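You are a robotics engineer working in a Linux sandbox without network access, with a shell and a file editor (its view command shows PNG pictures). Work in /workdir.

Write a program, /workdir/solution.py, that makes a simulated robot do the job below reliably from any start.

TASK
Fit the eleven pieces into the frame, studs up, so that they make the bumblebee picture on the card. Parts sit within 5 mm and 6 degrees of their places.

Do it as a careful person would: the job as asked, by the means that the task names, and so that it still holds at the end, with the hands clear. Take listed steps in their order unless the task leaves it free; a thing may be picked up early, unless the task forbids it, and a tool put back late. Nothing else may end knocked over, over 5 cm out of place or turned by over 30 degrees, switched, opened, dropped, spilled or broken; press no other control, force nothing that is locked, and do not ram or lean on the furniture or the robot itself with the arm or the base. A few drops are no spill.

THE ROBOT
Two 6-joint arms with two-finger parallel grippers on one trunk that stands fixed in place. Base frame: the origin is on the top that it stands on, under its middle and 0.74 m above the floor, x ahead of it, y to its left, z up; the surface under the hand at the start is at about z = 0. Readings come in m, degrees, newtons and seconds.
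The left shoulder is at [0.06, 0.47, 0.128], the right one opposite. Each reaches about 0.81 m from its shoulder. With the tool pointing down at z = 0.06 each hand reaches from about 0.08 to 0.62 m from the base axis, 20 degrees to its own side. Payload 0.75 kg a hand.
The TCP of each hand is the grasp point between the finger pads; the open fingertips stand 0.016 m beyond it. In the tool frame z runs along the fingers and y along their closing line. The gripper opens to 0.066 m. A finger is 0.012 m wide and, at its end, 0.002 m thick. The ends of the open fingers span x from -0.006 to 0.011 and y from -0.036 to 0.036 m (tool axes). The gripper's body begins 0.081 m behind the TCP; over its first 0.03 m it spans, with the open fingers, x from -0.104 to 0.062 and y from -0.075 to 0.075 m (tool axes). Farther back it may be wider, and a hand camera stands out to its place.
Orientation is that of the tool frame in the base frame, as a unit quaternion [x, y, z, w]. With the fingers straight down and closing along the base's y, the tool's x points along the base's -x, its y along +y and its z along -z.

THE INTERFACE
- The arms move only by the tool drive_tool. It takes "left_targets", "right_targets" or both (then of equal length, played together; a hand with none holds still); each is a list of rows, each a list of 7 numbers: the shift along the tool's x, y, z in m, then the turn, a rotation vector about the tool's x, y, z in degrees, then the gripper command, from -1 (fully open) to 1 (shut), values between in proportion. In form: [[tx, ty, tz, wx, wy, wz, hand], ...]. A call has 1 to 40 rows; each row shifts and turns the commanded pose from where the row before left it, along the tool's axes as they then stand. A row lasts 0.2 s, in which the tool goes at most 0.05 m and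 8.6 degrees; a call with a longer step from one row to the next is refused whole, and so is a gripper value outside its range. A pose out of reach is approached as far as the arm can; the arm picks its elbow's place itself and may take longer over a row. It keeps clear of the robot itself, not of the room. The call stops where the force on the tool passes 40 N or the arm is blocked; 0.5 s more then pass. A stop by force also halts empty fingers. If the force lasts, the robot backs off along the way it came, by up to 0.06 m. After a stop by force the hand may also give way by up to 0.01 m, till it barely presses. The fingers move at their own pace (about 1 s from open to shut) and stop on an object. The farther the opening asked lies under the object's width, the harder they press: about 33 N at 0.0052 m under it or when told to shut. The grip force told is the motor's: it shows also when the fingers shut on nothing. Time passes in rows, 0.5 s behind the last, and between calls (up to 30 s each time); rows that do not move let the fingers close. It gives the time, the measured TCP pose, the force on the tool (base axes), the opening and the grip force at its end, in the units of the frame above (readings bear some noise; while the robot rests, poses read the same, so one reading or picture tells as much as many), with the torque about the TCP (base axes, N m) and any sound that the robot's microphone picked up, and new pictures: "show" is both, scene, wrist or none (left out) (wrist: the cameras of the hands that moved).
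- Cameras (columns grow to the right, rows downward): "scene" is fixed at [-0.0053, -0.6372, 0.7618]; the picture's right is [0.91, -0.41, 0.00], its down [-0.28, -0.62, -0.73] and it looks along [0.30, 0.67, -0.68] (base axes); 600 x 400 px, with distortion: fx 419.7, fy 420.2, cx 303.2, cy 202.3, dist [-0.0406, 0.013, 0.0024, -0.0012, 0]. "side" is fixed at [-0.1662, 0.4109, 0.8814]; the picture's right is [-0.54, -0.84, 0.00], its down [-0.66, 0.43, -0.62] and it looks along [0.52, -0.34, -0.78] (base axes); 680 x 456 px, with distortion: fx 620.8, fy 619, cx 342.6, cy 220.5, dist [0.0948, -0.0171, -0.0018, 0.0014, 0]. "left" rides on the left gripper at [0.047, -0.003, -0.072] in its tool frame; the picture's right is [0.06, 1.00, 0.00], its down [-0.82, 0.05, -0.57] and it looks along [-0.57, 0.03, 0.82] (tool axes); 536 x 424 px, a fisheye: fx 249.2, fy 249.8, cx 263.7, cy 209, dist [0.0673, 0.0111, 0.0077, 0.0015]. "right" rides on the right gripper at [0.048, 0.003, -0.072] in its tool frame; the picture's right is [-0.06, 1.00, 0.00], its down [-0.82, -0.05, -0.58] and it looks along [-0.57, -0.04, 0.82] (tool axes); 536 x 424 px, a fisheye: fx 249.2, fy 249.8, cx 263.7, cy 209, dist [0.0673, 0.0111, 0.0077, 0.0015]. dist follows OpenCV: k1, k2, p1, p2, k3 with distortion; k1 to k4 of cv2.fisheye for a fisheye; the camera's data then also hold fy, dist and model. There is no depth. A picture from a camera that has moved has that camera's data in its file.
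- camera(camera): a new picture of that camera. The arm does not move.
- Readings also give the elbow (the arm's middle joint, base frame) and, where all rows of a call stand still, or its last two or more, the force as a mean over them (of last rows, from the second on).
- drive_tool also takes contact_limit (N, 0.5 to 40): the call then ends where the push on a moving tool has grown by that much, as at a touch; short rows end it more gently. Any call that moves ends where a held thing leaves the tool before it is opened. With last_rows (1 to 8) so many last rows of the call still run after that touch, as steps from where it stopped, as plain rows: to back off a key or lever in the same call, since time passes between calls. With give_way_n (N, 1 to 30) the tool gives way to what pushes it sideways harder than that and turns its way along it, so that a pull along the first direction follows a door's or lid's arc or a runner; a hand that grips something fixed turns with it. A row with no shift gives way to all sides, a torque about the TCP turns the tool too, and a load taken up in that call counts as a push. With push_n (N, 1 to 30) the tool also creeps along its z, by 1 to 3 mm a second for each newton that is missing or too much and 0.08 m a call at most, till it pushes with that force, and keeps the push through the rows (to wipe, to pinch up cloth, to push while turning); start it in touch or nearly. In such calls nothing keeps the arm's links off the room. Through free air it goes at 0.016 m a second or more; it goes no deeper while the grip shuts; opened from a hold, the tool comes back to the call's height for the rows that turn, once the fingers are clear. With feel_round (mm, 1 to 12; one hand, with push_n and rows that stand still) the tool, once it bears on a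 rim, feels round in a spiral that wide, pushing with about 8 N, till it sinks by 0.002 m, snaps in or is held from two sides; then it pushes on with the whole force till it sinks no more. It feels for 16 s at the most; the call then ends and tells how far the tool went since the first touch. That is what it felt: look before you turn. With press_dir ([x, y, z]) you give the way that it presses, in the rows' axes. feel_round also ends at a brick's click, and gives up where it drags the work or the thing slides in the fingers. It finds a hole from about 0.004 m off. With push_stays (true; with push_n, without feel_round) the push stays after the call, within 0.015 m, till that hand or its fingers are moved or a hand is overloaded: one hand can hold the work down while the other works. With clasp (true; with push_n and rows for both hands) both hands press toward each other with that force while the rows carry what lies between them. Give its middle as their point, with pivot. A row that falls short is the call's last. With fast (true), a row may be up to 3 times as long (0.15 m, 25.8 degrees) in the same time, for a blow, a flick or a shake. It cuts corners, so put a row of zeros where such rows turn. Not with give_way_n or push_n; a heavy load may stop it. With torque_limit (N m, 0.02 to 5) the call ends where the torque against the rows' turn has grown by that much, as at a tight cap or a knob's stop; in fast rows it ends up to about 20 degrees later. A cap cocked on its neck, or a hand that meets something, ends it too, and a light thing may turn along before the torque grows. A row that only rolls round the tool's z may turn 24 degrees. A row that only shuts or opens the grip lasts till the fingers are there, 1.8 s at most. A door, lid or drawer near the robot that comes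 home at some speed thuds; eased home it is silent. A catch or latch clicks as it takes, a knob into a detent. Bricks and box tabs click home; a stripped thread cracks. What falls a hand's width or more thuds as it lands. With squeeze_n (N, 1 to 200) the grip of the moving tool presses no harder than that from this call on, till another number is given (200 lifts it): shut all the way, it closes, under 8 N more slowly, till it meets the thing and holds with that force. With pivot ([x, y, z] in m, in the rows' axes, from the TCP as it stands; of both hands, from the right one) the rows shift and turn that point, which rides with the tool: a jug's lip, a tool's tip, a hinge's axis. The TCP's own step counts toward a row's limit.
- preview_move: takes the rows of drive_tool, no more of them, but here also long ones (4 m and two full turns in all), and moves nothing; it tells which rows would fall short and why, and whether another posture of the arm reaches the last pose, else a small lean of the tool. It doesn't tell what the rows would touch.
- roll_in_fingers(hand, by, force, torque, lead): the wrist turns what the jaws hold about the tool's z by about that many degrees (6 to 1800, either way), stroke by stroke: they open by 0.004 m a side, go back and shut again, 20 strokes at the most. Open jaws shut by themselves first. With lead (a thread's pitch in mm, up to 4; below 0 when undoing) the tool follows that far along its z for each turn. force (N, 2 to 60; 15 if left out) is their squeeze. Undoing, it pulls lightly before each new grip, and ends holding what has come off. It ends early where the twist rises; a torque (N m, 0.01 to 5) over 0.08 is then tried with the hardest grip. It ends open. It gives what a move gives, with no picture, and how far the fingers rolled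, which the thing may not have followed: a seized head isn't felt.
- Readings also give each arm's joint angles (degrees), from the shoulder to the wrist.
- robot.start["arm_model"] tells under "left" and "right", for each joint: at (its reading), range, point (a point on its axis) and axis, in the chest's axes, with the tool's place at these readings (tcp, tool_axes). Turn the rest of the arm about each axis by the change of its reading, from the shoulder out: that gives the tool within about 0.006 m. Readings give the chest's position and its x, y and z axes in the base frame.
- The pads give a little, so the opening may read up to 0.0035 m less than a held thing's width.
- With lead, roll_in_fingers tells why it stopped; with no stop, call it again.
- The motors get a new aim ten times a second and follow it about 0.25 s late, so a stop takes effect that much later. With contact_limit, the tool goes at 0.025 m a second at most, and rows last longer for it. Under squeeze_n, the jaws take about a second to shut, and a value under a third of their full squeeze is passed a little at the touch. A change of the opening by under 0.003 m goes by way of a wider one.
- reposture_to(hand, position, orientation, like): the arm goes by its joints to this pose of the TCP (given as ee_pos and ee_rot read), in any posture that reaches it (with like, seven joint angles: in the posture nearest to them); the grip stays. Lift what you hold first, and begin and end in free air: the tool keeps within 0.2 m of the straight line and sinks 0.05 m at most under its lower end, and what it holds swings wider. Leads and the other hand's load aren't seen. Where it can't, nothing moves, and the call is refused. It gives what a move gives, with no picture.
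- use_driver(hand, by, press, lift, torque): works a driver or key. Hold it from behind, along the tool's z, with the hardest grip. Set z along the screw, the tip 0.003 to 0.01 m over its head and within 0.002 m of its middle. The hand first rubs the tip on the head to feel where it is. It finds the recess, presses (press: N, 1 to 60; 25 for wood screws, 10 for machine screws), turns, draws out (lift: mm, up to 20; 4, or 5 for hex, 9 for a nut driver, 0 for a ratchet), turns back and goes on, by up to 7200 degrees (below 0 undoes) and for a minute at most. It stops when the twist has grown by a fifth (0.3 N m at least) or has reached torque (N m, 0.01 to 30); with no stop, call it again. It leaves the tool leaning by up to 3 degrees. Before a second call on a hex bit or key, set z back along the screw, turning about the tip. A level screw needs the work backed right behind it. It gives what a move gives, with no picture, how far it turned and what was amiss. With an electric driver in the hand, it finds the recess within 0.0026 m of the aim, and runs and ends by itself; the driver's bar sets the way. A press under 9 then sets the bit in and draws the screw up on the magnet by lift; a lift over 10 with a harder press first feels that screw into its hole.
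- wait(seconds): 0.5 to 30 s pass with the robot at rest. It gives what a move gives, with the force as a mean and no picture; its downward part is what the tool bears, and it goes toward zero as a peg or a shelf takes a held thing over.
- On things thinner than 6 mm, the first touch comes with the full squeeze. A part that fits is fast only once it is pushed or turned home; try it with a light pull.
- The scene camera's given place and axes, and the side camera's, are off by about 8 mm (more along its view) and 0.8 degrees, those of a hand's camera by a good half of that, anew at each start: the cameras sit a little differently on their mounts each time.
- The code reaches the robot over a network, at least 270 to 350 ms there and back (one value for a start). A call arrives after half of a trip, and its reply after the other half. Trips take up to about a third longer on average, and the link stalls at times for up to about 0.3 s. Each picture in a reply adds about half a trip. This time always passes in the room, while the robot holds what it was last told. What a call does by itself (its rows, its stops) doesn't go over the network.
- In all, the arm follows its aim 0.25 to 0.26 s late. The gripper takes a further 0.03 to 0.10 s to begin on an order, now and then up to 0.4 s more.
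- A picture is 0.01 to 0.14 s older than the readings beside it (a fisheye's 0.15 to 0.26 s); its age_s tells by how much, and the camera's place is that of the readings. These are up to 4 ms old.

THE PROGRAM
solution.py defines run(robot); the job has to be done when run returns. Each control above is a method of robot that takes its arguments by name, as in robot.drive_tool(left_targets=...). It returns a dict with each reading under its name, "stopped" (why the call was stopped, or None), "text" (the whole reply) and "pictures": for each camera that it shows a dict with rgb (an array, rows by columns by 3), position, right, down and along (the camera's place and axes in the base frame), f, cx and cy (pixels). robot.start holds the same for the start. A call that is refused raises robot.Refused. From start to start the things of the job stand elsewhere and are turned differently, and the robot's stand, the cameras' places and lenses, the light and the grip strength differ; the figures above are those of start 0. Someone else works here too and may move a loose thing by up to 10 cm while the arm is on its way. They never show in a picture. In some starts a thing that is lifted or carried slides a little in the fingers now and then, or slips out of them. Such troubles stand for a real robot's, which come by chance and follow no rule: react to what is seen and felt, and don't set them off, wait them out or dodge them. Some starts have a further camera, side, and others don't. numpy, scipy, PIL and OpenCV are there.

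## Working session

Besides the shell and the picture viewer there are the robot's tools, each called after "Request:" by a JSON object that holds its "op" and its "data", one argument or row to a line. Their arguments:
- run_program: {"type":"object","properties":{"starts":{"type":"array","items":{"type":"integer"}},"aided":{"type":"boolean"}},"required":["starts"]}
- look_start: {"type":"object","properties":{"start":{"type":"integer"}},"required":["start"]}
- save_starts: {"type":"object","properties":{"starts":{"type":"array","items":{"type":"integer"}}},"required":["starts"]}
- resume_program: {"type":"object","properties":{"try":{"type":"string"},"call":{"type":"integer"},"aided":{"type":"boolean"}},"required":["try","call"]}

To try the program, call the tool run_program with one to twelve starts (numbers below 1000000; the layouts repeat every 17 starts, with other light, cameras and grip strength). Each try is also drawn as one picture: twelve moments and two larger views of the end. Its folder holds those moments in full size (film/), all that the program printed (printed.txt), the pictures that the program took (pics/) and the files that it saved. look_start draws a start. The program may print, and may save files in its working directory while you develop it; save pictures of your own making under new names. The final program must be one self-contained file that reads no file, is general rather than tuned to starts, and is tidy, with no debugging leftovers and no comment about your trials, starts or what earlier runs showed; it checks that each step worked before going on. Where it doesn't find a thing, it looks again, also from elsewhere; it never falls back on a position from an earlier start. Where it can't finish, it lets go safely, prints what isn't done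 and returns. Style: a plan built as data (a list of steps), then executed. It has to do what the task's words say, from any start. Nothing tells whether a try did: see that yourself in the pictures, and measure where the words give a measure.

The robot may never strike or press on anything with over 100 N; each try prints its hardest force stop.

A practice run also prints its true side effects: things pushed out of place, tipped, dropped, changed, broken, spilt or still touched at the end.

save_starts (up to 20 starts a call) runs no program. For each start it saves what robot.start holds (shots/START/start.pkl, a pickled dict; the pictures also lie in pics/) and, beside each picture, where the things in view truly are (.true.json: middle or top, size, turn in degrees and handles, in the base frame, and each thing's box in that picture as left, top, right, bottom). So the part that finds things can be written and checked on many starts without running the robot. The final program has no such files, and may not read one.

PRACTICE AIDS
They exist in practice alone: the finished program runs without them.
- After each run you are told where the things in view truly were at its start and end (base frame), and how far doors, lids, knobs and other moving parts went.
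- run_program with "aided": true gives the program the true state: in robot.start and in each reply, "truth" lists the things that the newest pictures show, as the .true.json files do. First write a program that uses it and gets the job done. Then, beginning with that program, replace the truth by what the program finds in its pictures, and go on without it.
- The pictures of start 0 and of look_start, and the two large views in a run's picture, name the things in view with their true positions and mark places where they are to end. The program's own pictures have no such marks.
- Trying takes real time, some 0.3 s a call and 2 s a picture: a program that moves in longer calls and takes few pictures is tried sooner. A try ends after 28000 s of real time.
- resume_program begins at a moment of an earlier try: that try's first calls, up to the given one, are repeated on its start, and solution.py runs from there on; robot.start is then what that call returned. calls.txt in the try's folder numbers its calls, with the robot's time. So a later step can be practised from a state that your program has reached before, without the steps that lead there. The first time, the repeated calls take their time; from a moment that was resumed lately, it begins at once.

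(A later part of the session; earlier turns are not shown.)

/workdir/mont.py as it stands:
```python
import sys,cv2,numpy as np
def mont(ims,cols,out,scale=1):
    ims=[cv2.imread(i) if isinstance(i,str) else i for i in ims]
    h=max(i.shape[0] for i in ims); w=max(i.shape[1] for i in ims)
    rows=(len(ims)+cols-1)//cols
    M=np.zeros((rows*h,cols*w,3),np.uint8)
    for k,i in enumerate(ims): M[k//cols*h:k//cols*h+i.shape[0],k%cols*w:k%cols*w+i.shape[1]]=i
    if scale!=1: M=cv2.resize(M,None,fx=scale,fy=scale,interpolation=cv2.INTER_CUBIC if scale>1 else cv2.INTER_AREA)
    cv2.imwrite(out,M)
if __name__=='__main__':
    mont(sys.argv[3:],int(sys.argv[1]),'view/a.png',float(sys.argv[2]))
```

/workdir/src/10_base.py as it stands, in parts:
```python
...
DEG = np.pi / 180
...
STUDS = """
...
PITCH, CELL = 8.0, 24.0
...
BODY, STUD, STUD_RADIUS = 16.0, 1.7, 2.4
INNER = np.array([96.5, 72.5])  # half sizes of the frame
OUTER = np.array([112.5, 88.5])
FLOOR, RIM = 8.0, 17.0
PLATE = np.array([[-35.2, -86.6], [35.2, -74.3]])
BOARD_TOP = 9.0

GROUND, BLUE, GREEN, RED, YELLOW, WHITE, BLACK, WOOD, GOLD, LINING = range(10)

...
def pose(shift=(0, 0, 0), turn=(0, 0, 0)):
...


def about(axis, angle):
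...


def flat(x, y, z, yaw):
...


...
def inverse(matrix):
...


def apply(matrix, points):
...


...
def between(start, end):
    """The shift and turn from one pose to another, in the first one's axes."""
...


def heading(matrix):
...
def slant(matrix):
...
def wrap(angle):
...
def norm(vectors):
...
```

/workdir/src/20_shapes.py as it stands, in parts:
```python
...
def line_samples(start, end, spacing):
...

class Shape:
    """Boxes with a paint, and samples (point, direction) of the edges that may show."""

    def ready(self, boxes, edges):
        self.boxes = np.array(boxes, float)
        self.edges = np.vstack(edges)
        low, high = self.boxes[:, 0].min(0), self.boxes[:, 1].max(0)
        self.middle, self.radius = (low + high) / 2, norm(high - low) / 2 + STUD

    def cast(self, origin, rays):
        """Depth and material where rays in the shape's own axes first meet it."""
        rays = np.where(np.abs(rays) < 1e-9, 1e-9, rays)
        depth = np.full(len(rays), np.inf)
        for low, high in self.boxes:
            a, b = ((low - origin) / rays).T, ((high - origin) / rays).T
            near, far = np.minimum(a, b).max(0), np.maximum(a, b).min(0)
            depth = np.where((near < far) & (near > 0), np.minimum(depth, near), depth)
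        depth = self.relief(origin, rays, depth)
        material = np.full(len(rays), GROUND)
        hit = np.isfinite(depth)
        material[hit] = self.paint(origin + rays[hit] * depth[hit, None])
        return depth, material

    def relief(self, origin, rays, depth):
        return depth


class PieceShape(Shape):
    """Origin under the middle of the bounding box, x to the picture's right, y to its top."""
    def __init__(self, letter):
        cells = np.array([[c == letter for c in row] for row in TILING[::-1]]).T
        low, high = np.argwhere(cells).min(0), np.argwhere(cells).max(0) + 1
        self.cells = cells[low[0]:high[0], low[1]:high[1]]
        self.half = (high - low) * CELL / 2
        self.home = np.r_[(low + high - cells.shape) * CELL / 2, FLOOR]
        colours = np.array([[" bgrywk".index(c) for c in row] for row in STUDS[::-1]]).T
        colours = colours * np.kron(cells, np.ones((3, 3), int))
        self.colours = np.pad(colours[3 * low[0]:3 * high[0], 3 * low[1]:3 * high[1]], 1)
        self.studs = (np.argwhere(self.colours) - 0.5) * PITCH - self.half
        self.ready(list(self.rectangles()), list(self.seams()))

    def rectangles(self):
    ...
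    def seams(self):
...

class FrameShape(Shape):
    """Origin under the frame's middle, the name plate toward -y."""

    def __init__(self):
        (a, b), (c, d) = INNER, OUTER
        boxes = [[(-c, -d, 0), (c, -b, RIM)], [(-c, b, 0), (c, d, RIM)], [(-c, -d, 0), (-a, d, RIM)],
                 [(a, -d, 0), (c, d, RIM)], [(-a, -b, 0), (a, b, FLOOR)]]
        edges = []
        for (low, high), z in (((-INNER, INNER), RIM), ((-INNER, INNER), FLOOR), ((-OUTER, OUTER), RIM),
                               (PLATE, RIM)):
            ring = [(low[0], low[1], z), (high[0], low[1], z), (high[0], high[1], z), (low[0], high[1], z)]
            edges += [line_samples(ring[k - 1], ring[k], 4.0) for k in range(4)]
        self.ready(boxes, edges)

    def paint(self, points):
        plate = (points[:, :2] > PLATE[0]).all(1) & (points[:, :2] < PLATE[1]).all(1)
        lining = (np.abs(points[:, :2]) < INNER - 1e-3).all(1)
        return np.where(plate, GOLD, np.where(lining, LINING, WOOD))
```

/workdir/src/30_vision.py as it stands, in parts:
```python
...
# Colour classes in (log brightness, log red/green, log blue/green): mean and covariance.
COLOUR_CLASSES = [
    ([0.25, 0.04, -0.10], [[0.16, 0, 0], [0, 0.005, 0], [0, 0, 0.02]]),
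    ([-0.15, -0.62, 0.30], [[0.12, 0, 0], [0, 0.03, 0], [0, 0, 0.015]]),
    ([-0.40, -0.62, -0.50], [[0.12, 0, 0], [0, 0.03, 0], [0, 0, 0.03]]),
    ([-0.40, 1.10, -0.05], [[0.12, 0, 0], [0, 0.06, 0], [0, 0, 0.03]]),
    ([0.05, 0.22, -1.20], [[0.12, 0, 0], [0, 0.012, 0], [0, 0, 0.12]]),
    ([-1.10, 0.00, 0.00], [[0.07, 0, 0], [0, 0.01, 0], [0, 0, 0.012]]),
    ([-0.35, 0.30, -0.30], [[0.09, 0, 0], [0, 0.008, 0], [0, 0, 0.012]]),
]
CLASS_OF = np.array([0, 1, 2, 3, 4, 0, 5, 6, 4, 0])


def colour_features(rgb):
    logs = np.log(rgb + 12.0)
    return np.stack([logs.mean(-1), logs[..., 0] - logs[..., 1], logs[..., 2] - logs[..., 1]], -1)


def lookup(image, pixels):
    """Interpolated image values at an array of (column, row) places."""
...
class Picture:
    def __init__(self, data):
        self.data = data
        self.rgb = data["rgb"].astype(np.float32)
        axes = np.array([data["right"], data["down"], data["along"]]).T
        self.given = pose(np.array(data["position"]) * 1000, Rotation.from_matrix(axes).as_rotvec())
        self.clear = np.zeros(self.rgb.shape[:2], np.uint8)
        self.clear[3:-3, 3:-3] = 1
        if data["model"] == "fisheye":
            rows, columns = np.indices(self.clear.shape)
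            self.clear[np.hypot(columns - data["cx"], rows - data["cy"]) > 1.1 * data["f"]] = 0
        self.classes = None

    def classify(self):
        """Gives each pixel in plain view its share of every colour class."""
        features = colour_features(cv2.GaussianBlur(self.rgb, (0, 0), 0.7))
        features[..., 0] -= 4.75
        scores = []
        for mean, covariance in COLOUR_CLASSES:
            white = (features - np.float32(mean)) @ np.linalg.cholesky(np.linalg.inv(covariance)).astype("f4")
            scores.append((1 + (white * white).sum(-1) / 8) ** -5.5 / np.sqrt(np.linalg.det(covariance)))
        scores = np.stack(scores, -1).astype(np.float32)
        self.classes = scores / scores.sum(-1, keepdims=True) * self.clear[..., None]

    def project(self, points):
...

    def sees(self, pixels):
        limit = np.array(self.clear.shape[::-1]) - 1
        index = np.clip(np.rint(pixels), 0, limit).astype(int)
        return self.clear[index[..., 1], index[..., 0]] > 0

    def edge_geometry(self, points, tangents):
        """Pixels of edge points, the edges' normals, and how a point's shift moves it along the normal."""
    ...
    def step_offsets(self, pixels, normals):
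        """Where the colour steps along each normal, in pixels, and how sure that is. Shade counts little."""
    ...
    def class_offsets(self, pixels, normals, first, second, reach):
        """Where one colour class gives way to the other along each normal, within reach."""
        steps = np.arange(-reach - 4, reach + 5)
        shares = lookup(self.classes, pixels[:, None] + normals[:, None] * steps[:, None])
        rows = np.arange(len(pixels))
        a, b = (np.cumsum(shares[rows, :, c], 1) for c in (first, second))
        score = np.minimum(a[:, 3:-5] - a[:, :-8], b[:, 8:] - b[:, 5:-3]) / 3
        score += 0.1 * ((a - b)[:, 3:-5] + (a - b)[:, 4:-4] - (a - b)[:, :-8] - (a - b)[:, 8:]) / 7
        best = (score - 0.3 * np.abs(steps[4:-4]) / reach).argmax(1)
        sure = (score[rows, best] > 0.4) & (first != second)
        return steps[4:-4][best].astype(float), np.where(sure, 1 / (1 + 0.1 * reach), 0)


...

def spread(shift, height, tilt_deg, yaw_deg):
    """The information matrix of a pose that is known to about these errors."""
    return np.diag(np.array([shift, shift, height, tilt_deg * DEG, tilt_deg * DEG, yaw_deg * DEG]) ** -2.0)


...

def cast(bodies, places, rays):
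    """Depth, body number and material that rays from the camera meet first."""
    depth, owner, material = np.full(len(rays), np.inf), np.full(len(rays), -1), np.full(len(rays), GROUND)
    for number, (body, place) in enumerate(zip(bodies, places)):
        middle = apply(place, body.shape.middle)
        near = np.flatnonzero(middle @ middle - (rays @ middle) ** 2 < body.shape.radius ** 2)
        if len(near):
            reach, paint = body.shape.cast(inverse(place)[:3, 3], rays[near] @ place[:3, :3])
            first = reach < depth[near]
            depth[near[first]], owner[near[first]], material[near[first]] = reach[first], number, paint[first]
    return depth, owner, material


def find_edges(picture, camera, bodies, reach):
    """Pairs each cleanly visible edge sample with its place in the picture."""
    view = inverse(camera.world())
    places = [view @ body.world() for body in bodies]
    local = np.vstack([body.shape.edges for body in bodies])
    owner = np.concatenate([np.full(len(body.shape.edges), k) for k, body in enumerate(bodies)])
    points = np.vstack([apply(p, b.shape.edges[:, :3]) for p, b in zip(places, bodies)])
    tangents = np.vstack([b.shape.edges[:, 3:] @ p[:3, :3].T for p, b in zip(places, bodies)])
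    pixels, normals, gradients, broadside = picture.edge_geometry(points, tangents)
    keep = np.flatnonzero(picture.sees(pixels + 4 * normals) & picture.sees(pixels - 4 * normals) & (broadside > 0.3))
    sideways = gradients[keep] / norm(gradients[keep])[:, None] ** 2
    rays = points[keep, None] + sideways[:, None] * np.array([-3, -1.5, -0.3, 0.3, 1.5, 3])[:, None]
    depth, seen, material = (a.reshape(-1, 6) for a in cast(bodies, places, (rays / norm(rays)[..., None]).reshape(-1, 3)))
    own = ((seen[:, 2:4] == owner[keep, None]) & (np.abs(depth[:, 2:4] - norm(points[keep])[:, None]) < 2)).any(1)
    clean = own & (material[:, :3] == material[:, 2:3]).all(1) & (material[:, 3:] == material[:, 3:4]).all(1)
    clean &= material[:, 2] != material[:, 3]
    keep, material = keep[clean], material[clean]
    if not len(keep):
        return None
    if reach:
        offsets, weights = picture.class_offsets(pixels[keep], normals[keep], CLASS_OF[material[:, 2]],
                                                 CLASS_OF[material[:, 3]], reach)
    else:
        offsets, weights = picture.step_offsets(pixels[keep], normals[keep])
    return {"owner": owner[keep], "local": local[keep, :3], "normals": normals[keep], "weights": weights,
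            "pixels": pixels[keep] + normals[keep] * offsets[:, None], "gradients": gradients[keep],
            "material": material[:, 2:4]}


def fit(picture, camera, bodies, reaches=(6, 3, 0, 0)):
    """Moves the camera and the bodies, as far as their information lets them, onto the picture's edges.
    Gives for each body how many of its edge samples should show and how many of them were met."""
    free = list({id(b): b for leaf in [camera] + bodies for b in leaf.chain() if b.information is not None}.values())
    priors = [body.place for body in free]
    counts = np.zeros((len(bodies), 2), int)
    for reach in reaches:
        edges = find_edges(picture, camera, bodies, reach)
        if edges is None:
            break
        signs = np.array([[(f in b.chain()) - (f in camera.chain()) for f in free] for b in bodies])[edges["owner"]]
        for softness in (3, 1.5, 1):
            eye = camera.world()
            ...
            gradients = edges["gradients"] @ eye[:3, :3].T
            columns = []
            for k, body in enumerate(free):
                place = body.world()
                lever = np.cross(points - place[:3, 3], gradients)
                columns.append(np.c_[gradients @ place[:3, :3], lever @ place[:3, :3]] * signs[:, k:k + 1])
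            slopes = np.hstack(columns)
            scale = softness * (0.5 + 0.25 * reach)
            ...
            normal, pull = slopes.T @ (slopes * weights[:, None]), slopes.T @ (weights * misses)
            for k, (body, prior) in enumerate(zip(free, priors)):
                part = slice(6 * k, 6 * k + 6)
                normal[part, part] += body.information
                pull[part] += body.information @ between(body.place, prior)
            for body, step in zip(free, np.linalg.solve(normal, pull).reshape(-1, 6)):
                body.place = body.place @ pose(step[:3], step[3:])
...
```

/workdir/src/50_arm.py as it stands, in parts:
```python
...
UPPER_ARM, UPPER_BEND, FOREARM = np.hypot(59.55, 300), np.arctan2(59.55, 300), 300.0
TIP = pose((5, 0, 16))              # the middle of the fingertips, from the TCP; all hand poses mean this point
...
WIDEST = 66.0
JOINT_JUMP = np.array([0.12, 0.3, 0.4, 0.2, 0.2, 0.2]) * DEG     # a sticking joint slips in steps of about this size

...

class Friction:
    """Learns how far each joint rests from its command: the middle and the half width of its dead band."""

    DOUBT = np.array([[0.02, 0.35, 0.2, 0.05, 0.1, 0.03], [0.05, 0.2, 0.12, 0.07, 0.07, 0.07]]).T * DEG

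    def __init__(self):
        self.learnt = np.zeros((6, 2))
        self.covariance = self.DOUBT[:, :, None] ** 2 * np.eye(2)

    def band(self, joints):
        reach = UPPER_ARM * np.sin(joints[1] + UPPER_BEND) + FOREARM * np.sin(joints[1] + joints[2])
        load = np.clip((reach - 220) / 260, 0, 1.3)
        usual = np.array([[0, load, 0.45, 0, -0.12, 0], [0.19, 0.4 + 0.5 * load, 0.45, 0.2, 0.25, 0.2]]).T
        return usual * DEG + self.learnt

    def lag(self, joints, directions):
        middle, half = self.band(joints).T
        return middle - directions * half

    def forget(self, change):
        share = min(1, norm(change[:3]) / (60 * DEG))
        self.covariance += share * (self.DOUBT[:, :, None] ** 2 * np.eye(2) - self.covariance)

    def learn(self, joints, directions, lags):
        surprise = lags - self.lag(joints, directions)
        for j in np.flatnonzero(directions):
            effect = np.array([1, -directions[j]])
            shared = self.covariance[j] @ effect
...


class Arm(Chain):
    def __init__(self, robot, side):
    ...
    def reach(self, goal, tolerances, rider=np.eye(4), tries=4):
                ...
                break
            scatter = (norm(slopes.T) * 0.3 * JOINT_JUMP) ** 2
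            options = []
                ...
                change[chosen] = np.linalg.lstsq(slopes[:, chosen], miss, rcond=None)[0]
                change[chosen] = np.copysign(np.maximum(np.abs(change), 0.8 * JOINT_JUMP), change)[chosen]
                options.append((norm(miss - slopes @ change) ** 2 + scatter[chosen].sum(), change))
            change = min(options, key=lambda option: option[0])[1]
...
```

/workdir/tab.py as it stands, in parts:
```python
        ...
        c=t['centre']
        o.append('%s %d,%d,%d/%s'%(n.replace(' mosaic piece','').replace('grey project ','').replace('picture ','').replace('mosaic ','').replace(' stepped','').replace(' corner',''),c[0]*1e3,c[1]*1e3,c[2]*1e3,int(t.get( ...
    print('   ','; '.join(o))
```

```bash
cd /workdir; python3 - <<'E'
s=open('src/50_arm.py').read()
s=s.replace("JOINT_JUMP = np.array([0.12, 0.3, 0.4, 0.2, 0.2, 0.2]) * DEG     # a sticking joint slips in steps of about this size",
"JOINT_SCATTER = np.array([0.1, 0.11, 0.14, 0.14, 0.17, 0.17]) * DEG     # of the place where a moved joint sticks")
i,j=s.index('class Friction:'),s.index('class Arm(Chain)')
s=s[:i]+'''class Friction:
    """Learns how far each joint rests from its command: the middle and the half width of its dead band."""

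    def __init__(self):
        self.learnt = np.zeros((6, 2))
        self.covariance = np.tile(np.diag([0.14 * DEG, 0.05 * DEG]) ** 2, (6, 1, 1))

    def lag(self, joints, directions):
        lever = (UPPER_ARM * np.sin(joints[1] + UPPER_BEND) + FOREARM * np.sin(joints[1] + joints[2])) / 400
        usual = [[0.05, 1.06 * lever - 0.18, 0.55, 0, 0, 0], [0.21, 0.1 + 0.62 * lever, 0.42, 0.17, 0.17, 0.17]]
        middle, half = np.array(usual) * DEG + self.learnt.T
        return middle - directions * half

    def forget(self, change):
        self.covariance[:, 0, 0] += min(1, norm(change)) * (0.07 * DEG) ** 2

    def learn(self, joints, directions, lags):
        surprise = np.clip(lags - self.lag(joints, directions), -0.6 * DEG, 0.6 * DEG)
        for j in np.flatnonzero(directions):
            effect = np.array([1, -directions[j]])
            shared = self.covariance[j] @ effect
            gain = shared / (effect @ shared + JOINT_SCATTER[j] ** 2)
            self.learnt[j] += gain * surprise[j]
            self.covariance[j] += np.eye(2) * (0.015 * DEG) ** 2 - np.outer(gain, shared)


'''+s[j:]
s=s.replace("0.3 * JOINT_JUMP) ** 2","JOINT_SCATTER) ** 2")
s=s.replace("                change[chosen] = np.copysign(np.maximum(np.abs(change), 0.8 * JOINT_JUMP), change)[chosen]\n","")
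open('src/50_arm.py','w').write(s)

s=open('src/10_base.py').read()
s=s.replace("BOARD_TOP = 9.0\n","""BOARD = np.array([395.0, 160.0])
BOARD_TOP, BOARD_RIM, BOARD_RIM_TOP = 9.0, 6.0, 13.0
CARD_PITCH, CARD_WIDTH, CARD_LENGTH, CARD_MARGIN, CARD_SLOPE = 13.73, 420.0, 302.0, 31.4, 60.3 * DEG
""")
s=s.replace("GROUND, BLUE, GREEN, RED, YELLOW, WHITE, BLACK, WOOD, GOLD, LINING = range(10)",
"""GROUND, BLUE, GREEN, RED, YELLOW, WHITE, BLACK, WOOD, GOLD, LINING, GREY, TABLE, BESIDE = range(13)
STUD_COLOURS = np.array([[" bgrywk".index(c) for c in row] for row in STUDS[::-1]]).T""")
open('src/10_base.py','w').write(s)

s=open('src/20_shapes.py').read()
s=s.replace('''        colours = np.array([[" bgrywk".index(c) for c in row] for row in STUDS[::-1]]).T
        colours = colours * np.kron(cells, np.ones((3, 3), int))
''','''        colours = STUD_COLOURS * np.kron(cells, np.ones((3, 3), int))
''')
s=s.replace('''        self.ready(list(self.rectangles()), list(self.seams()))
''','''        around = cv2.dilate((self.colours > 0).astype(np.uint8), np.ones((3, 3))) > (self.colours > 0)
        self.ready(list(self.rectangles()), list(self.seams()), [
            marks(self.studs, BODY, self.colours[self.colours > 0]),
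            marks((np.argwhere(around) - 0.5) * PITCH - self.half, BODY, BESIDE, 0.6)])
''')
s=s.replace('''class Shape:
    """Boxes with a paint, and samples (point, direction) of the edges that may show."""

    def ready(self, boxes, edges):
        self.boxes = np.array(boxes, float)
        self.edges = np.vstack(edges)
''','''def ring_samples(low, high, z, spacing):
    corners = [(low[0], low[1], z), (high[0], low[1], z), (high[0], high[1], z), (low[0], high[1], z)]
    return np.vstack([line_samples(corners[k - 1], corners[k], spacing) for k in range(4)])


def marks(spots, z, material, weight=1.0):
    return np.stack(np.broadcast_arrays(spots[:, 0], spots[:, 1], z, material, weight), -1)


def tray(inner, outer, floor, rim):
    (a, b), (c, d) = inner, outer
    return [[(-c, -d, 0), (c, -b, rim)], [(-c, b, 0), (c, d, rim)], [(-c, -d, 0), (-a, d, rim)],
            [(a, -d, 0), (c, d, rim)], [(-a, -b, 0), (a, b, floor)]]


class Shape:
    """Painted boxes, samples (point, direction) of the edges that may show,
    and marks (point, material, weight) by which it is searched for."""

    def ready(self, boxes, edges, marks):
        self.boxes, self.edges, self.marks = np.array(boxes, float), np.vstack(edges), np.vstack(marks)
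''')
i=s.index('class FrameShape')
s=s[:i]+'''class FrameShape(Shape):
    """Origin under the frame's middle, the name plate toward -y."""

    def __init__(self):
        rings = ((-INNER, INNER, RIM), (-INNER, INNER, FLOOR), (-OUTER, OUTER, RIM), (*PLATE, RIM))
        bands = ((INNER - 12, LINING, 0.5), (INNER + 8, WOOD, 1), (OUTER + 14, GROUND, 0.5))
        self.ready(tray(INNER, OUTER, FLOOR, RIM), [ring_samples(*ring, 4.0) for ring in rings],
                   [marks(ring_samples(-half, half, 0, 20), RIM, *rest) for half, *rest in bands])

    def paint(self, points):
        plate = (points[:, :2] > PLATE[0]).all(1) & (points[:, :2] < PLATE[1]).all(1)
        lining = (np.abs(points[:, :2]) < INNER - 1e-3).all(1)
        return np.where(plate, GOLD, np.where(lining, LINING, WOOD))


class BoardShape(Shape):
    def __init__(self):
        inner = BOARD - BOARD_RIM
        self.ready(tray(inner, BOARD, BOARD_TOP, BOARD_RIM_TOP),
                   [ring_samples(-inner, inner, z, 12.0) for z in (BOARD_TOP, BOARD_RIM_TOP)],
                   [marks(ring_samples(-inner - gap, inner + gap, 0, 60), BOARD_TOP, TABLE if gap > 0 else GREY)
                    for gap in (-20, -6, 6, 20)])

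    def paint(self, points):
        return np.where((np.abs(points[:, :2]) < BOARD - BOARD_RIM - 1e-3).all(1), GREY, TABLE)


class CardShape:
    """Origin at the middle of the front foot, x to the picture's right. It is searched for but not fitted."""

    def __init__(self):
        index = np.argwhere(STUD_COLOURS)
        index = index[index[:, 1] % 2 == 0]
        face = np.c_[(index + 0.5 - [12, 0]) * CARD_PITCH + [0, CARD_MARGIN], np.zeros(len(index))]
        points = apply(about(X, CARD_SLOPE), face)
        self.marks = marks(points, points[:, 2], STUD_COLOURS[tuple(index.T)])
        outline = ring_samples((-CARD_WIDTH / 2, 0), (CARD_WIDTH / 2, CARD_LENGTH), 0, 20)
        self.outline = apply(about(X, CARD_SLOPE), outline[:, :3])


def finger_outline(opening, corners, spacing):
    """For each finger, samples along corners that count y outward from its pad."""
    for side in (-1, 1):
        points = ((np.array(corners) + [0, opening / 2, 0]) * [1, side, 1])[::side]
        yield np.vstack([line_samples(a, b, spacing) for a, b in zip(points, points[1:])])


# How a finger shows to its own hand's camera, from the middle of its tip: the sharp part, and all that it hides.
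FINGER_EDGE = [(9.7, 15.9, -27.9), (5.1, 1.3, 0), (5, 0, 0), (-5.05, 0, 0), (-13.3, 2.2, -23)]
FINGER_COVER = [(-40, 200, -97), (60, 200, -60), (19, 70, -55), (16, 34, -52), (12.5, 23.5, -42), *FINGER_EDGE,
                (-33, 5.5, -80), (-40, 5.5, -97)]


'''
open('src/20_shapes.py','w').write(s)

s=open('src/30_vision.py').read()
i,j=s.index('COLOUR_CLASSES = ['),s.index('def colour_features')
s=s[:i]+'''COLOUR_CLASSES = [
    ([0.25, 0.03, -0.04], [[0.10, 0, 0], [0, 0.003, 0], [0, 0, 0.006]]),
    ([0.35, 0.13, -0.28], [[0.10, 0, 0], [0, 0.003, 0], [0, 0, 0.008]]),
    ([-0.15, -0.62, 0.30], [[0.12, 0, 0], [0, 0.03, 0], [0, 0, 0.015]]),
    ([-0.40, -0.62, -0.50], [[0.12, 0, 0], [0, 0.03, 0], [0, 0, 0.03]]),
    ([-0.40, 1.10, -0.05], [[0.12, 0, 0], [0, 0.06, 0], [0, 0, 0.03]]),
    ([0.05, 0.22, -1.20], [[0.12, 0, 0], [0, 0.012, 0], [0, 0, 0.12]]),
    ([-1.10, 0.00, 0.00], [[0.07, 0, 0], [0, 0.01, 0], [0, 0, 0.012]]),
    ([-0.35, 0.33, -0.33], [[0.09, 0, 0], [0, 0.008, 0], [0, 0, 0.012]]),
]
# The materials that each colour class may be.
MEANINGS = [(GROUND, WHITE, LINING, GREY), (GROUND, LINING, TABLE, GOLD), (BLUE,), (GREEN,), (RED,), (YELLOW, GOLD),
            (BLACK,), (WOOD,)]
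LOOKS = np.array([[material in meaning for material in range(BESIDE)] for meaning in MEANINGS], np.float32)


'''+s[j:]
s=s.replace("        self.classes = scores / scores.sum(-1, keepdims=True) * self.clear[..., None]\n",
"        self.shares = scores / scores.sum(-1, keepdims=True) * self.clear[..., None] @ LOOKS\n")
s=s.replace("        self.classes = None\n","")
s=s.replace('"""Gives each pixel in plain view its share of every colour class."""','"""Tells for each pixel in plain view how well it suits every material."""')
s=s.replace("lookup(self.classes, pixels","lookup(self.shares, pixels").replace("(first != second)","((LOOKS.T @ LOOKS)[first, second] == 0)")
s=s.replace("""        offsets, weights = picture.class_offsets(pixels[keep], normals[keep], CLASS_OF[material[:, 2]],
                                                 CLASS_OF[material[:, 3]], reach)""","""        offsets, weights = picture.class_offsets(pixels[keep], normals[keep], material[:, 2], material[:, 3], reach)""")
s=s.replace('''    def sees(self, pixels):''','''    def hide(self, outline):
        """Takes what lies behind an outline, given in the camera's axes, out of plain view."""
        polygon = np.rint(self.project(outline)).astype(np.int32)
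        cv2.fillPoly(self.clear, [polygon], 0)
        cv2.polylines(self.clear, [polygon], True, 0, 4)

    def sees(self, pixels):''')
s+='''def fit_mount(pictures, mount, opening):
    """Where a hand's camera truly sits, from the outline of the fingers in pictures with various backgrounds."""
    blend = Picture(dict(pictures[0].data, rgb=np.mean([picture.rgb for picture in pictures], 0)))
    samples = np.vstack(list(finger_outline(opening, FINGER_EDGE, 1.5)))
    given, brightness = mount, np.log(blend.rgb.max(2) + 10)
    for stage in range(6):
        points, tangents = apply(inverse(mount), samples[:, :3]), samples[:, 3:] @ mount[:3, :3]
        pixels, normals, gradients, _ = blend.edge_geometry(points, tangents)
        if stage == 0:
            shifts = np.mgrid[-8:8.1:0.8, -8:8.1:0.8, -20:21:2].reshape(3, -1).T
            tried = blend.project(points - shifts[:, None])
            contrast = lookup(brightness, tried + 3 * normals) - lookup(brightness, tried - 3 * normals)
            mount = mount @ pose(shifts[np.minimum(contrast, 0.7).sum((1, 2)).argmax()])
            continue
        offsets, weights = blend.step_offsets(pixels, normals)
        weights = weights / np.hypot(1, offsets * stage / 3)
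        trust = 1 / np.array([3, 3, 7, 0.4 * DEG, 0.4 * DEG, 0.4 * DEG])
        slopes = np.vstack([-np.c_[gradients, np.cross(points, gradients)] * weights[:, None], np.diag(trust)])
        step = np.linalg.lstsq(slopes, np.r_[offsets * weights, between(mount, given) * trust], rcond=None)[0]
        mount = mount @ pose(step[:3], step[3:])
    return mount, np.mean((weights > 0) & (np.abs(offsets) < 0.7))


'''
open('src/30_vision.py','w').write(s)
E
cat > t9.py <<'E'
from dev import *
ims=[]
for f in sorted(glob.glob('runs/00[78]*/log.pkl')):
    log=pickle.load(open(f,'rb'))
    for s in ('left','right'):
        L=[e for e in log if e['tag']=='survey' and e['side']==s]
        t=time.time(); m,q=fit_mount([Picture(e['pic']) for e in L],L[0]['given_mount'],66.); 
        m2,q2=fit_mount([Picture(e['pic']) for e in log if e['tag'][:4]=='over' and e['side']==s],L[0]['given_mount'],66.)
        print(f,s,between(L[0]['given_mount'],m)*[1,1,1,57,57,57],q.round(2),q2.round(2),between(m,m2)*[1,1,1,57,57,57],inverse(m)[:3,3]-inverse(m2)[:3,3],'%.1f'%(time.time()-t))
log=pickle.load(open('runs/004_start0/log.pkl','rb'))
L=[e for e in log if 'pic' in e and e['tag']=='finger']
for LL in (L[:8],L[8:]):
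    s=LL[0]['side']; o=LL[0]['out']; tip=pose(np.array(o[s+'_ee_pos'])*1e3,Rotation.from_quat(o[s+'_ee_rot']).as_rotvec())@TIP
    m,q=fit_mount([Picture(LL[0]['pic'])],inverse(tip)@Picture(LL[0]['pic']).given,66.); print(q)
    for e in [LL[0],LL[2],LL[4]]:
        p=Picture(e['pic'])
        for o in finger_outline(e['out'][s+'_grip_width']*1e3,FINGER_COVER,4): p.hide(apply(inverse(m),o[:,:3]))
        I=e['pic']['rgb'][...,::-1].copy(); I[p.clear==0,2]=160; ims.append(I)
mont(ims,3,'view/a.png')
E
OMP_NUM_THREADS=1 python3 t9.py
```

```text
runs/007_start16/log.pkl left [ 1.83 -3.14  3.3   0.22  0.6  -0.25] 1.0 1.0 [ 0.26  0.03 -0.03  0.02 -0.14  0.01] [ 0.03  0.   -0.04] 0.3
runs/007_start16/log.pkl right [ 0.04 -5.08  1.5   0.46 -0.13  0.13] 1.0 1.0 [ 0.08 -0.1   0.01 -0.07 -0.05 -0.  ] [0.   0.02 0.02] 0.2
runs/007_start2/log.pkl left [-4.07  1.92  1.33  0.27  0.43  0.21] 1.0 1.0 [ 0.02  0.14  0.01  0.09 -0.    0.02] [ 0.03 -0.02 -0.02] 0.2
runs/007_start2/log.pkl right [-1.84  2.54 -1.52  0.55  0.01 -0.06] 1.0 1.0 [ 0.09 -0.06 -0.04 -0.06 -0.05 -0.01] [-0.    0.04 -0.02] 0.2
runs/008_start10/log.pkl left [-2.58 -0.24  0.34  0.1   0.02  0.33] 1.0 1.0 [-0.01  0.01 -0.02 -0.    0.02  0.01] [ 0.02  0.02 -0.02] 0.2
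runs/008_start10/log.pkl right [-3.14  1.94 -6.86  0.12  0.17  0.29] 1.0 1.0 [-0.02 -0.1  -0.04 -0.07  0.01  0.01] [ 0.01  0.03 -0.02] 0.2
runs/008_start13/log.pkl left [ 3.11 -3.67  6.06  0.37  0.99 -0.16] 0.99 1.0 [ 0.19  0.03 -0.06  0.   -0.11 -0.01] [ 0.02  0.03 -0.07] 0.2
runs/008_start13/log.pkl right [-2.17  2.88 -3.54  0.39 -0.07 -0.16] 1.0 1.0 [ 0.2  -0.19 -0.01 -0.12 -0.11 -0.02] [0.   0.02 0.03] 0.2
runs/008_start14/log.pkl left [-0.48  1.68  6.    0.74  0.19  0.12] 1.0 1.0 [ 0.13  0.1   0.01  0.08 -0.07 -0.01] [ 0.02 -0.02 -0.01] 0.2
runs/008_start14/log.pkl right [ 1.04 -5.12 -0.34  0.37 -0.34 -0.21] 1.0 1.0 [-0.15 -0.09  0.   -0.07  0.08  0.01] [-0.01  0.02  0.02] 0.2
runs/008_start5/log.pkl left [-0.93 -1.74  3.38  0.62  0.34 -0.12] 1.0 1.0 [ 0.34 -0.01 -0.09 -0.03 -0.19  0.01] [ 0.04  0.04 -0.08] 0.2
runs/008_start5/log.pkl right [-1.45  2.43  2.77  0.85 -0.55  0.34] 1.0 1.0 [-0.12 -0.04  0.02 -0.03  0.06  0.01] [-0.01  0.    0.03] 0.3
runs/008_start8/log.pkl left [ 7.92 -2.69 -6.24  0.49  0.51 -0.26] 1.0 1.0 [ 0.18  0.06 -0.14 -0.   -0.09 -0.01] [ 0.02  0.06 -0.16] 0.2
runs/008_start8/log.pkl right [-0.39  3.72 15.89  1.06 -0.15  0.21] 1.0 1.0 [ 0.13 -0.12 -0.02 -0.1  -0.08 -0.  ] [0.02 0.02 0.01] 0.2
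runs/008_start9/log.pkl left [  0.28  -2.64 -12.1    0.19   0.42  -0.2 ] 1.0 1.0 [ 0.07 -0.1   0.01 -0.04 -0.03  0.02] [ 0.02 -0.03  0.02] 0.2
runs/008_start9/log.pkl right [ 4.24 -0.06  6.   -0.25  0.35  0.26] 1.0 1.0 [-0.17 -0.09 -0.01 -0.06  0.09 -0.01] [-0.04  0.01  0.01] 0.2
1.0
1.0
```

View /workdir/view/a.png

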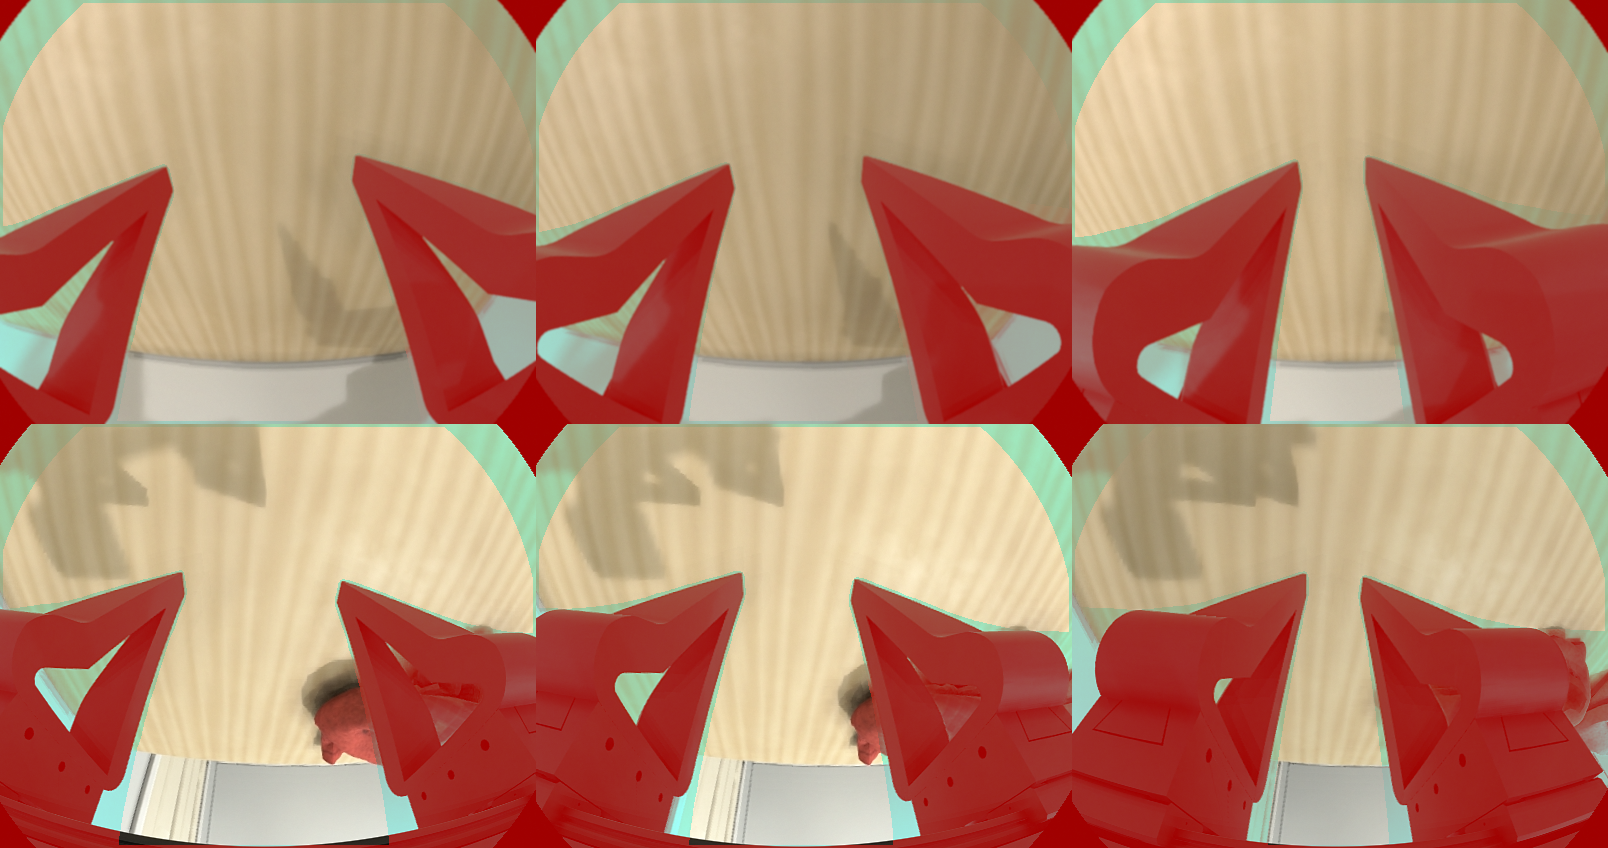

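```bash
cd /workdir; python3 - <<'E'
s=open('src/30_vision.py').read()
s=s.replace("np.mgrid[-8:8.1:0.8, -8:8.1:0.8, -20:21:2]","np.mgrid[-14:15, -14:15, -28:29:2]")
i,j=s.index('def spread('),s.index('def cast(bodies')
s=s[:i]+'''def doubt(shift, height, tilt_deg, yaw_deg):
    return np.array([shift, shift, height, tilt_deg * DEG, tilt_deg * DEG, yaw_deg * DEG])


class Body:
    """A shape (or a camera) with a pose in its parent's axes, and how far that pose is in doubt, if at all."""

    def __init__(self, shape, place=None, doubt=None, parent=None, name=""):
        self.shape, self.place, self.doubt, self.parent, self.name = shape, place, doubt, parent, name

    def chain(self):
        return [self] + (self.parent.chain() if self.parent else [])

    def world(self):
        return self.parent.world() @ self.place if self.parent else self.place

    def attach(self, parent, doubt):
        self.place = inverse(parent.world()) @ self.world() if parent else self.world()
        self.parent, self.doubt = parent, doubt

    def stiffness(self, change):
        """How hard a pose holds against a change. A thing that was moved lets go of its old pose."""
        if self.doubt.ndim == 2:
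            return np.linalg.inv(self.doubt)
        return np.diag(1 / (self.doubt ** 2 + change ** 2 / 6))


'''+s[j:]
i,j=s.index('def fit(picture'),s.index('def fit_mount')
f=s[i:j]
f=f.replace('''def fit(picture, camera, bodies, reaches=(6, 3, 0, 0)):
    """Moves the camera and the bodies, as far as their information lets them, onto the picture's edges.
    Gives for each body how many of its edge samples should show and how many of them were met."""
    free = list({id(b): b for leaf in [camera] + bodies for b in leaf.chain() if b.information is not None}.values())
    priors = [body.place for body in free]
''','''def fit(picture, camera, bodies, beliefs, reaches):
    """Moves the bodies that have a believed pose, as far as its doubt lets them, till the models lie on the
    picture's edges. Gives for each model how many of its edge samples should show and how many were met."""
    free = list(beliefs)
''')
f=f.replace('''            for k, (body, prior) in enumerate(zip(free, priors)):
                part = slice(6 * k, 6 * k + 6)
                normal[part, part] += body.information
                pull[part] += body.information @ between(body.place, prior)
''','''            for k, body in enumerate(free):
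                part, back = slice(6 * k, 6 * k + 6), between(body.place, beliefs[body])
                normal[part, part] += body.stiffness(back)
                pull[part] += body.stiffness(back) @ back
''')
s=s[:i]+f+s[j:]
open('src/30_vision.py','w').write(s)
E
cat > src/40_search.py <<'E'
# ---------------------------------------------------------------- searching a picture

GRID = 3.0
AREA = np.stack(np.mgrid[-180:870:GRID, -690:690:GRID], -1)


def spots_within(low, high, stride):
    cells = AREA[::stride, ::stride]
    return cells[(cells >= low).all(-1) & (cells <= high).all(-1)]


class Overhead:
    """A picture laid out on level planes, where shapes are tried at every spot and turn."""

    def __init__(self, picture, eye):
        self.picture, self.view, self.pixels = picture, inverse(eye), {}

    def layer(self, z, material):
        """1 where the plane shows this material, -1 where it shows another, 0 where it is out of view."""
        if material == BESIDE:
            return np.maximum(self.layer(z, GROUND), self.layer(z - BODY, GROUND))
        if z not in self.pixels:
            self.pixels[z] = self.picture.project(apply(self.view, np.insert(AREA, 2, z, -1))).astype(np.float32)
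        return lookup(2 * self.picture.shares[..., material] - self.picture.clear, self.pixels[z])[..., 0]

    def colourful_spots(self, z):
        colour = sum(np.maximum(self.layer(z, material), 0) for material in (BLUE, GREEN, RED, YELLOW))
        return AREA[cv2.blur(colour, (17, 17)) > 0.12]

    def search(self, shape, spots, yaws, foot, count=1):
        """The best distinct poses with their scores, which reach 1 for a perfect match."""
        stride = np.array([AREA.shape[1], 1])
        index = np.rint((spots - AREA[0, 0]) / GRID).astype(int) @ stride
        offsets = np.rint(apply(about(Z, yaws), shape.marks[:, :3])[..., :2] / GRID).astype(int) @ stride
        layers = {(z, material): self.layer(foot + z, int(material)).ravel()
                  for z, material in np.unique(shape.marks[:, 2:4], axis=0)}
        scores = np.zeros((len(yaws), len(spots)), np.float32)
        for (_, _, z, material, weight), offset in zip(shape.marks, offsets.T):
            scores += np.float32(weight) * layers[z, material].take(index + offset[:, None], mode="clip")
        found = []
        for _ in range(count if len(spots) else 0):
            turn, spot = np.unravel_index(scores.argmax(), scores.shape)
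            found.append((scores[turn, spot] / shape.marks[:, 4].sum(), flat(*spots[spot], foot, yaws[turn])))
            scores[np.ix_(np.abs(wrap(yaws - yaws[turn])) < 25 * DEG, norm(spots - spots[spot]) < 14)] = -np.inf
        return found


E
cat > dev.py <<'E'
import glob, glob as _g, pickle, sys, time
for _f in sorted(_g.glob('/workdir/src/*.py')): exec(compile(open(_f).read(),_f,'exec'))
from mont import mont
np.set_printoptions(precision=2,suppress=True,linewidth=200)
def overlay(pic,camera,bodies,scale=1.5,crop=None,text=None):
    I=cv2.resize(pic.data['rgb'][...,::-1],None,fx=scale,fy=scale,interpolation=cv2.INTER_CUBIC).copy()
    e=find_edges(pic,camera,bodies,0) if bodies else None
    if e is not None:
        M=[inverse(camera.world())@b.world() for b in bodies]
        P=np.array([apply(M[o],l) for o,l in zip(e['owner'],e['local'])]); u=pic.project(P)
        d=np.abs(((e['pixels']-u)*e['normals']).sum(1))
        for p,w,dd in zip(u,e['weights'],d): cv2.circle(I,tuple(np.rint(((p+.5)*scale-.5)*8).astype(int)),8,(0,255,0) if w>0 and dd<1 else (255,0,255),-1,cv2.LINE_AA,3)
    if crop: I=I[int(crop[1]*scale):int(crop[3]*scale),int(crop[0]*scale):int(crop[2]*scale)].copy()
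    if text: cv2.putText(I,text,(5,I.shape[0]-8),0,.55,(0,255,255),1,cv2.LINE_AA)
    return I
LET={v:k for k,v in NAMES.items()}
SHAPES={k:PieceShape(k) for k in NAMES}; SHAPES['F']=FrameShape(); SHAPES['board']=BoardShape(); SHAPES['card']=CardShape()
def truth_places(truth):
    out={}
    for t in truth:
        n=t['name'].replace(' mosaic piece','')
        k=LET.get(n) or {'mosaic frame':'F','grey project board':'board','picture card':'card'}.get(n)
        if k:
            c=np.array(t['centre'])*1e3
            out[k]=flat(c[0],c[1],t['foot_top_z'][0]*1e3 if k not in('board','card') else 0,t['yaw']*DEG)
            if k=='card': out[k]=out[k]@pose((0,-98,0))
    return out
def show(T): return np.r_[T[:3,3],heading(T)/DEG,slant(T)/DEG]
E
cat > t10.py <<'E'
from dev import *
ims=[]
for f in sorted(glob.glob('runs/00[78]*/log.pkl'))[:2]:
    log=pickle.load(open(f,'rb'))
    TR=truth_places(sum((e['truth'] for e in log[::-1] if e.get('truth')),[]))
    for s in ('left','right'):
        L=[e for e in log if e['tag']=='survey' and e['side']==s]
        m,q=fit_mount([Picture(e['pic']) for e in L],L[0]['given_mount'],66.)
        for e in L[::-1]:
            t=time.time(); p=Picture(e['pic']); eye=p.given@inverse(e['given_mount'])@m
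            for o in finger_outline(66,FINGER_COVER,4): p.hide(apply(inverse(m),o[:,:3]))
            p.classify(); O=Overhead(p,eye); out=[]
            def rep(k,r):
                d=inverse(TR[k])@r[0][1]; out.append('%s %.2f/%.2f(%d,%d)'%(k,r[0][0],r[-1][0],norm(d[:2,3]),heading(d)/DEG))
            rep('F',O.search(SHAPES['F'],spots_within((130,-220),(540,220),2),np.arange(0,180,3)*DEG,9,2))
            rep('board',O.search(SHAPES['board'],spots_within((130,-150),(480,150),2),np.arange(-110,-70,1.5)*DEG,0,2))
            rep('card',O.search(SHAPES['card'],spots_within((300,-200),(680,200),2),np.arange(-120,-60,3)*DEG,0,2))
            t1=time.time(); sp=O.colourful_spots(20)
            for k in NAMES:
                r=O.search(SHAPES[k],sp,np.arange(0,360,7.5)*DEG,4,2)
                if r: rep(k,r)
            print(s,len(sp),'%.1f %.1f'%(t1-t,time.time()-t1),' '.join(out))
            if len(ims)<8:
                pal=np.array([[0,0,0],[255,100,0],[0,160,0],[0,0,255],[0,220,255],[0,0,0],[40,40,40],[30,70,130],[0,0,0],[0,0,0],[170,170,170],[140,190,220]])
                ims.append((p.shares@pal).astype('u1'))
mont(ims,4,'view/a.png',.9)
E
OMP_NUM_THREADS=1 python3 t10.py
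```

```text
left 16465 0.2 0.7 F 0.59/0.52(22,-3) board 0.22/0.21(39,-6) card 0.55/0.31(9,-9) H 0.51/0.50(249,-175) C 0.48/0.41(161,12) S 0.72/0.67(191,-55) L 0.36/0.35(483,-167) G 0.34/0.32(532,-3) P 0.36/0.33(401,25) T 0.77/0.39(40,-3) O 0.31/0.27(291,22) M 0.77/0.51(18,-4) B 0.59/0.30(43,-4) N 0.47/0.36(235,-178)
left 13864 0.2 0.6 F 0.10/0.10(32,83) board 0.18/0.14(51,-5) card 0.14/0.08(49,-6) H 0.86/0.47(19,-10) C 0.32/0.31(524,-55) S 0.64/0.61(219,162) L 0.29/0.27(422,19) G 0.29/0.27(470,-138) P 0.29/0.28(309,-94) T 0.10/0.10(427,79) O 0.13/0.13(382,-105) M 0.55/0.46(25,-4) B 0.15/0.14(924,100) N 0.25/0.23(285,69)
left 8358 0.2 0.4 F 0.53/0.44(45,-3) board 0.30/0.20(46,-6) card 0.15/0.12(38,-6) H 0.80/0.52(8,-10) C 0.35/0.33(535,124) S 0.90/0.72(21,-3) L 0.24/0.22(453,87) G 0.32/0.28(253,116) P 0.32/0.28(375,100) T 0.44/0.37(71,-25) O 0.26/0.23(312,22) M 0.94/0.60(17,-4) B 0.91/0.35(12,-4) N 0.42/0.27(202,174)
left 10510 0.2 0.5 F 0.34/0.32(41,-3) board 0.38/0.32(33,-5) card 0.13/0.09(45,-6) H 0.78/0.63(21,-10) C 0.44/0.38(175,49) S 0.95/0.77(7,-3) L 0.31/0.28(55,4) G 0.36/0.25(88,-101) P 0.88/0.36(27,-4) T 0.22/0.20(191,124) O 0.26/0.25(453,150) M 0.88/0.60(20,-4) B 0.90/0.45(3,-4) N 0.87/0.42(15,-5)
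right 14752 0.2 0.6 F 0.78/0.38(22,2) board 0.12/0.08(38,6) card 0.45/0.33(23,8) H 0.79/0.52(53,4) C 0.67/0.37(33,4) S 0.58/0.55(580,109) L 0.85/0.34(27,4) G 0.27/0.17(156,-101) P 0.37/0.37(330,-94) T 0.63/0.30(20,4) O 0.16/0.15(336,-157) M 0.71/0.48(38,-4) B 0.13/0.11(400,-80) N 0.19/0.15(535,106)
right 14756 0.2 0.6 F 0.25/0.25(17,93) board 0.10/0.10(42,3) card 0.11/0.05(49,2) H 0.48/0.40(435,71) C 0.27/0.25(907,-55) S 0.55/0.49(639,117) L 0.27/0.27(850,-17) G 0.26/0.26(972,10) P 0.28/0.27(789,-94) T 0.42/0.18(25,4) O 0.24/0.15(36,7) M 0.45/0.43(500,40) B 0.20/0.18(551,-132) N 0.19/0.17(690,17)
right 6284 0.2 0.3 F 0.53/0.45(34,2) board 0.20/0.17(40,5) card 0.09/0.06(38,5) H 0.54/0.51(89,-153) C 0.66/0.30(11,4) S 0.58/0.55(564,109) L 0.92/0.30(19,4) G 0.28/0.27(473,146) P 0.29/0.27(319,130) T 0.57/0.12(15,4) O 0.17/0.16(34,7) M 0.58/0.46(52,-12) B 0.16/0.14(140,175) N 0.19/0.18(250,9)
right 6257 0.2 0.3 F 0.33/0.31(34,2) board 0.31/0.25(27,3) card 0.11/0.10(38,2) H 0.53/0.48(469,12) C 0.70/0.33(5,4) S 0.55/0.54(558,109) L 0.61/0.33(13,4) G 0.53/0.23(26,3) P 0.29/0.26(779,-49) T 0.52/0.15(14,4) O 0.16/0.15(355,-165) M 0.35/0.34(434,-72) B 0.12/0.11(613,-162) N 0.14/0.12(509,-20)
left 16173 0.2 0.7 F 0.55/0.42(34,4) board 0.28/0.25(45,3) card 0.35/0.20(17,5) H 0.54/0.54(321,92) C 0.39/0.36(355,66) S 0.66/0.64(214,173) L 0.28/0.25(384,-147) G 0.21/0.20(107,80) P 0.30/0.28(27,6) T 0.38/0.29(41,2) O 0.49/0.23(38,7) M 0.94/0.59(28,-2) B 0.23/0.20(61,-20) N 0.18/0.16(510,-87)
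left 9447 0.2 0.5 F 0.11/0.11(108,92) board 0.18/0.18(103,3) card 0.13/0.13(38,0) H 0.91/0.47(31,3) C 0.28/0.25(538,51) S 0.55/0.46(341,-157) L 0.19/0.17(491,175) G 0.17/0.15(637,118) P 0.30/0.27(292,97) T 0.10/0.08(324,123) O 0.12/0.10(336,105) M 0.50/0.43(236,-77) B 0.93/0.37(22,1) N 0.42/0.30(382,152)
left 7827 0.2 0.4 F 0.43/0.40(31,1) board 0.23/0.18(29,3) card 0.08/0.08(23,5) H 0.81/0.55(42,3) C 0.32/0.28(412,-15) S 0.66/0.65(263,45) L 0.34/0.26(448,153) G 0.27/0.26(370,28) P 0.84/0.37(33,0) T 0.08/0.08(384,63) O 0.13/0.11(348,30) M 0.75/0.56(29,4) B 0.85/0.37(29,1) N 0.42/0.31(370,152)
left 10013 0.2 0.5 F 0.25/0.23(48,4) board 0.41/0.34(26,2) card 0.11/0.08(27,11) H 0.80/0.52(49,3) C 0.46/0.36(433,-151) S 0.94/0.65(45,0) L 0.26/0.24(456,100) G 0.24/0.21(338,-9) P 0.27/0.27(36,21) T 0.13/0.13(462,-162) O 0.19/0.17(365,-52) M 0.53/0.52(23,-2) B 0.74/0.35(35,1) N 0.93/0.41(34,2)
right 16079 0.2 0.7 F 0.50/0.34(24,-1) board 0.27/0.25(37,2) card 0.20/0.13(35,8) H 0.43/0.42(251,-87) C 0.44/0.40(324,-136) S 0.73/0.69(499,135) L 0.79/0.43(30,-4) G 0.42/0.31(22,-1) P 0.36/0.29(27,6) T 0.42/0.27(197,-162) O 0.68/0.26(27,0) M 0.87/0.52(19,4) B 0.27/0.22(40,-13) N 0.19/0.18(209,-109)
right 7719 0.2 0.4 F 0.11/0.11(55,83) board 0.18/0.16(23,2) card 0.13/0.04(24,2) H 0.44/0.41(216,-34) C 0.30/0.28(443,-38) S 0.56/0.56(547,82) L 0.22/0.21(501,-72) G 0.26/0.22(551,125) P 0.32/0.25(318,59) T 0.68/0.17(18,2) O 0.19/0.17(141,90) M 0.40/0.37(185,57) B 0.24/0.17(222,174) N 0.21/0.17(492,-35)
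right 9134 0.2 0.5 F 0.26/0.22(66,1) board 0.25/0.20(29,2) card 0.19/0.16(29,8) H 0.48/0.44(552,-87) C 0.43/0.43(227,111) S 0.73/0.69(497,135) L 0.89/0.36(29,-4) G 0.78/0.33(29,-1) P 0.29/0.27(88,164) T 0.63/0.22(32,2) O 0.69/0.26(28,0) M 0.81/0.54(58,-2) B 0.20/0.17(281,121) N 0.26/0.19(241,-109)
right 10369 0.2 0.5 F 0.14/0.13(42,-1) board 0.43/0.35(37,0) card 0.22/0.19(30,8) H 0.46/0.44(579,-94) C 0.47/0.40(38,6) S 0.83/0.72(67,0) L 0.87/0.41(34,2) G 0.73/0.31(31,-1) P 0.52/0.27(66,6) T 0.62/0.33(38,2) O 0.69/0.15(31,0) M 0.51/0.50(460,-10) B 0.14/0.13(527,144) N 0.14/0.11(570,77)
```

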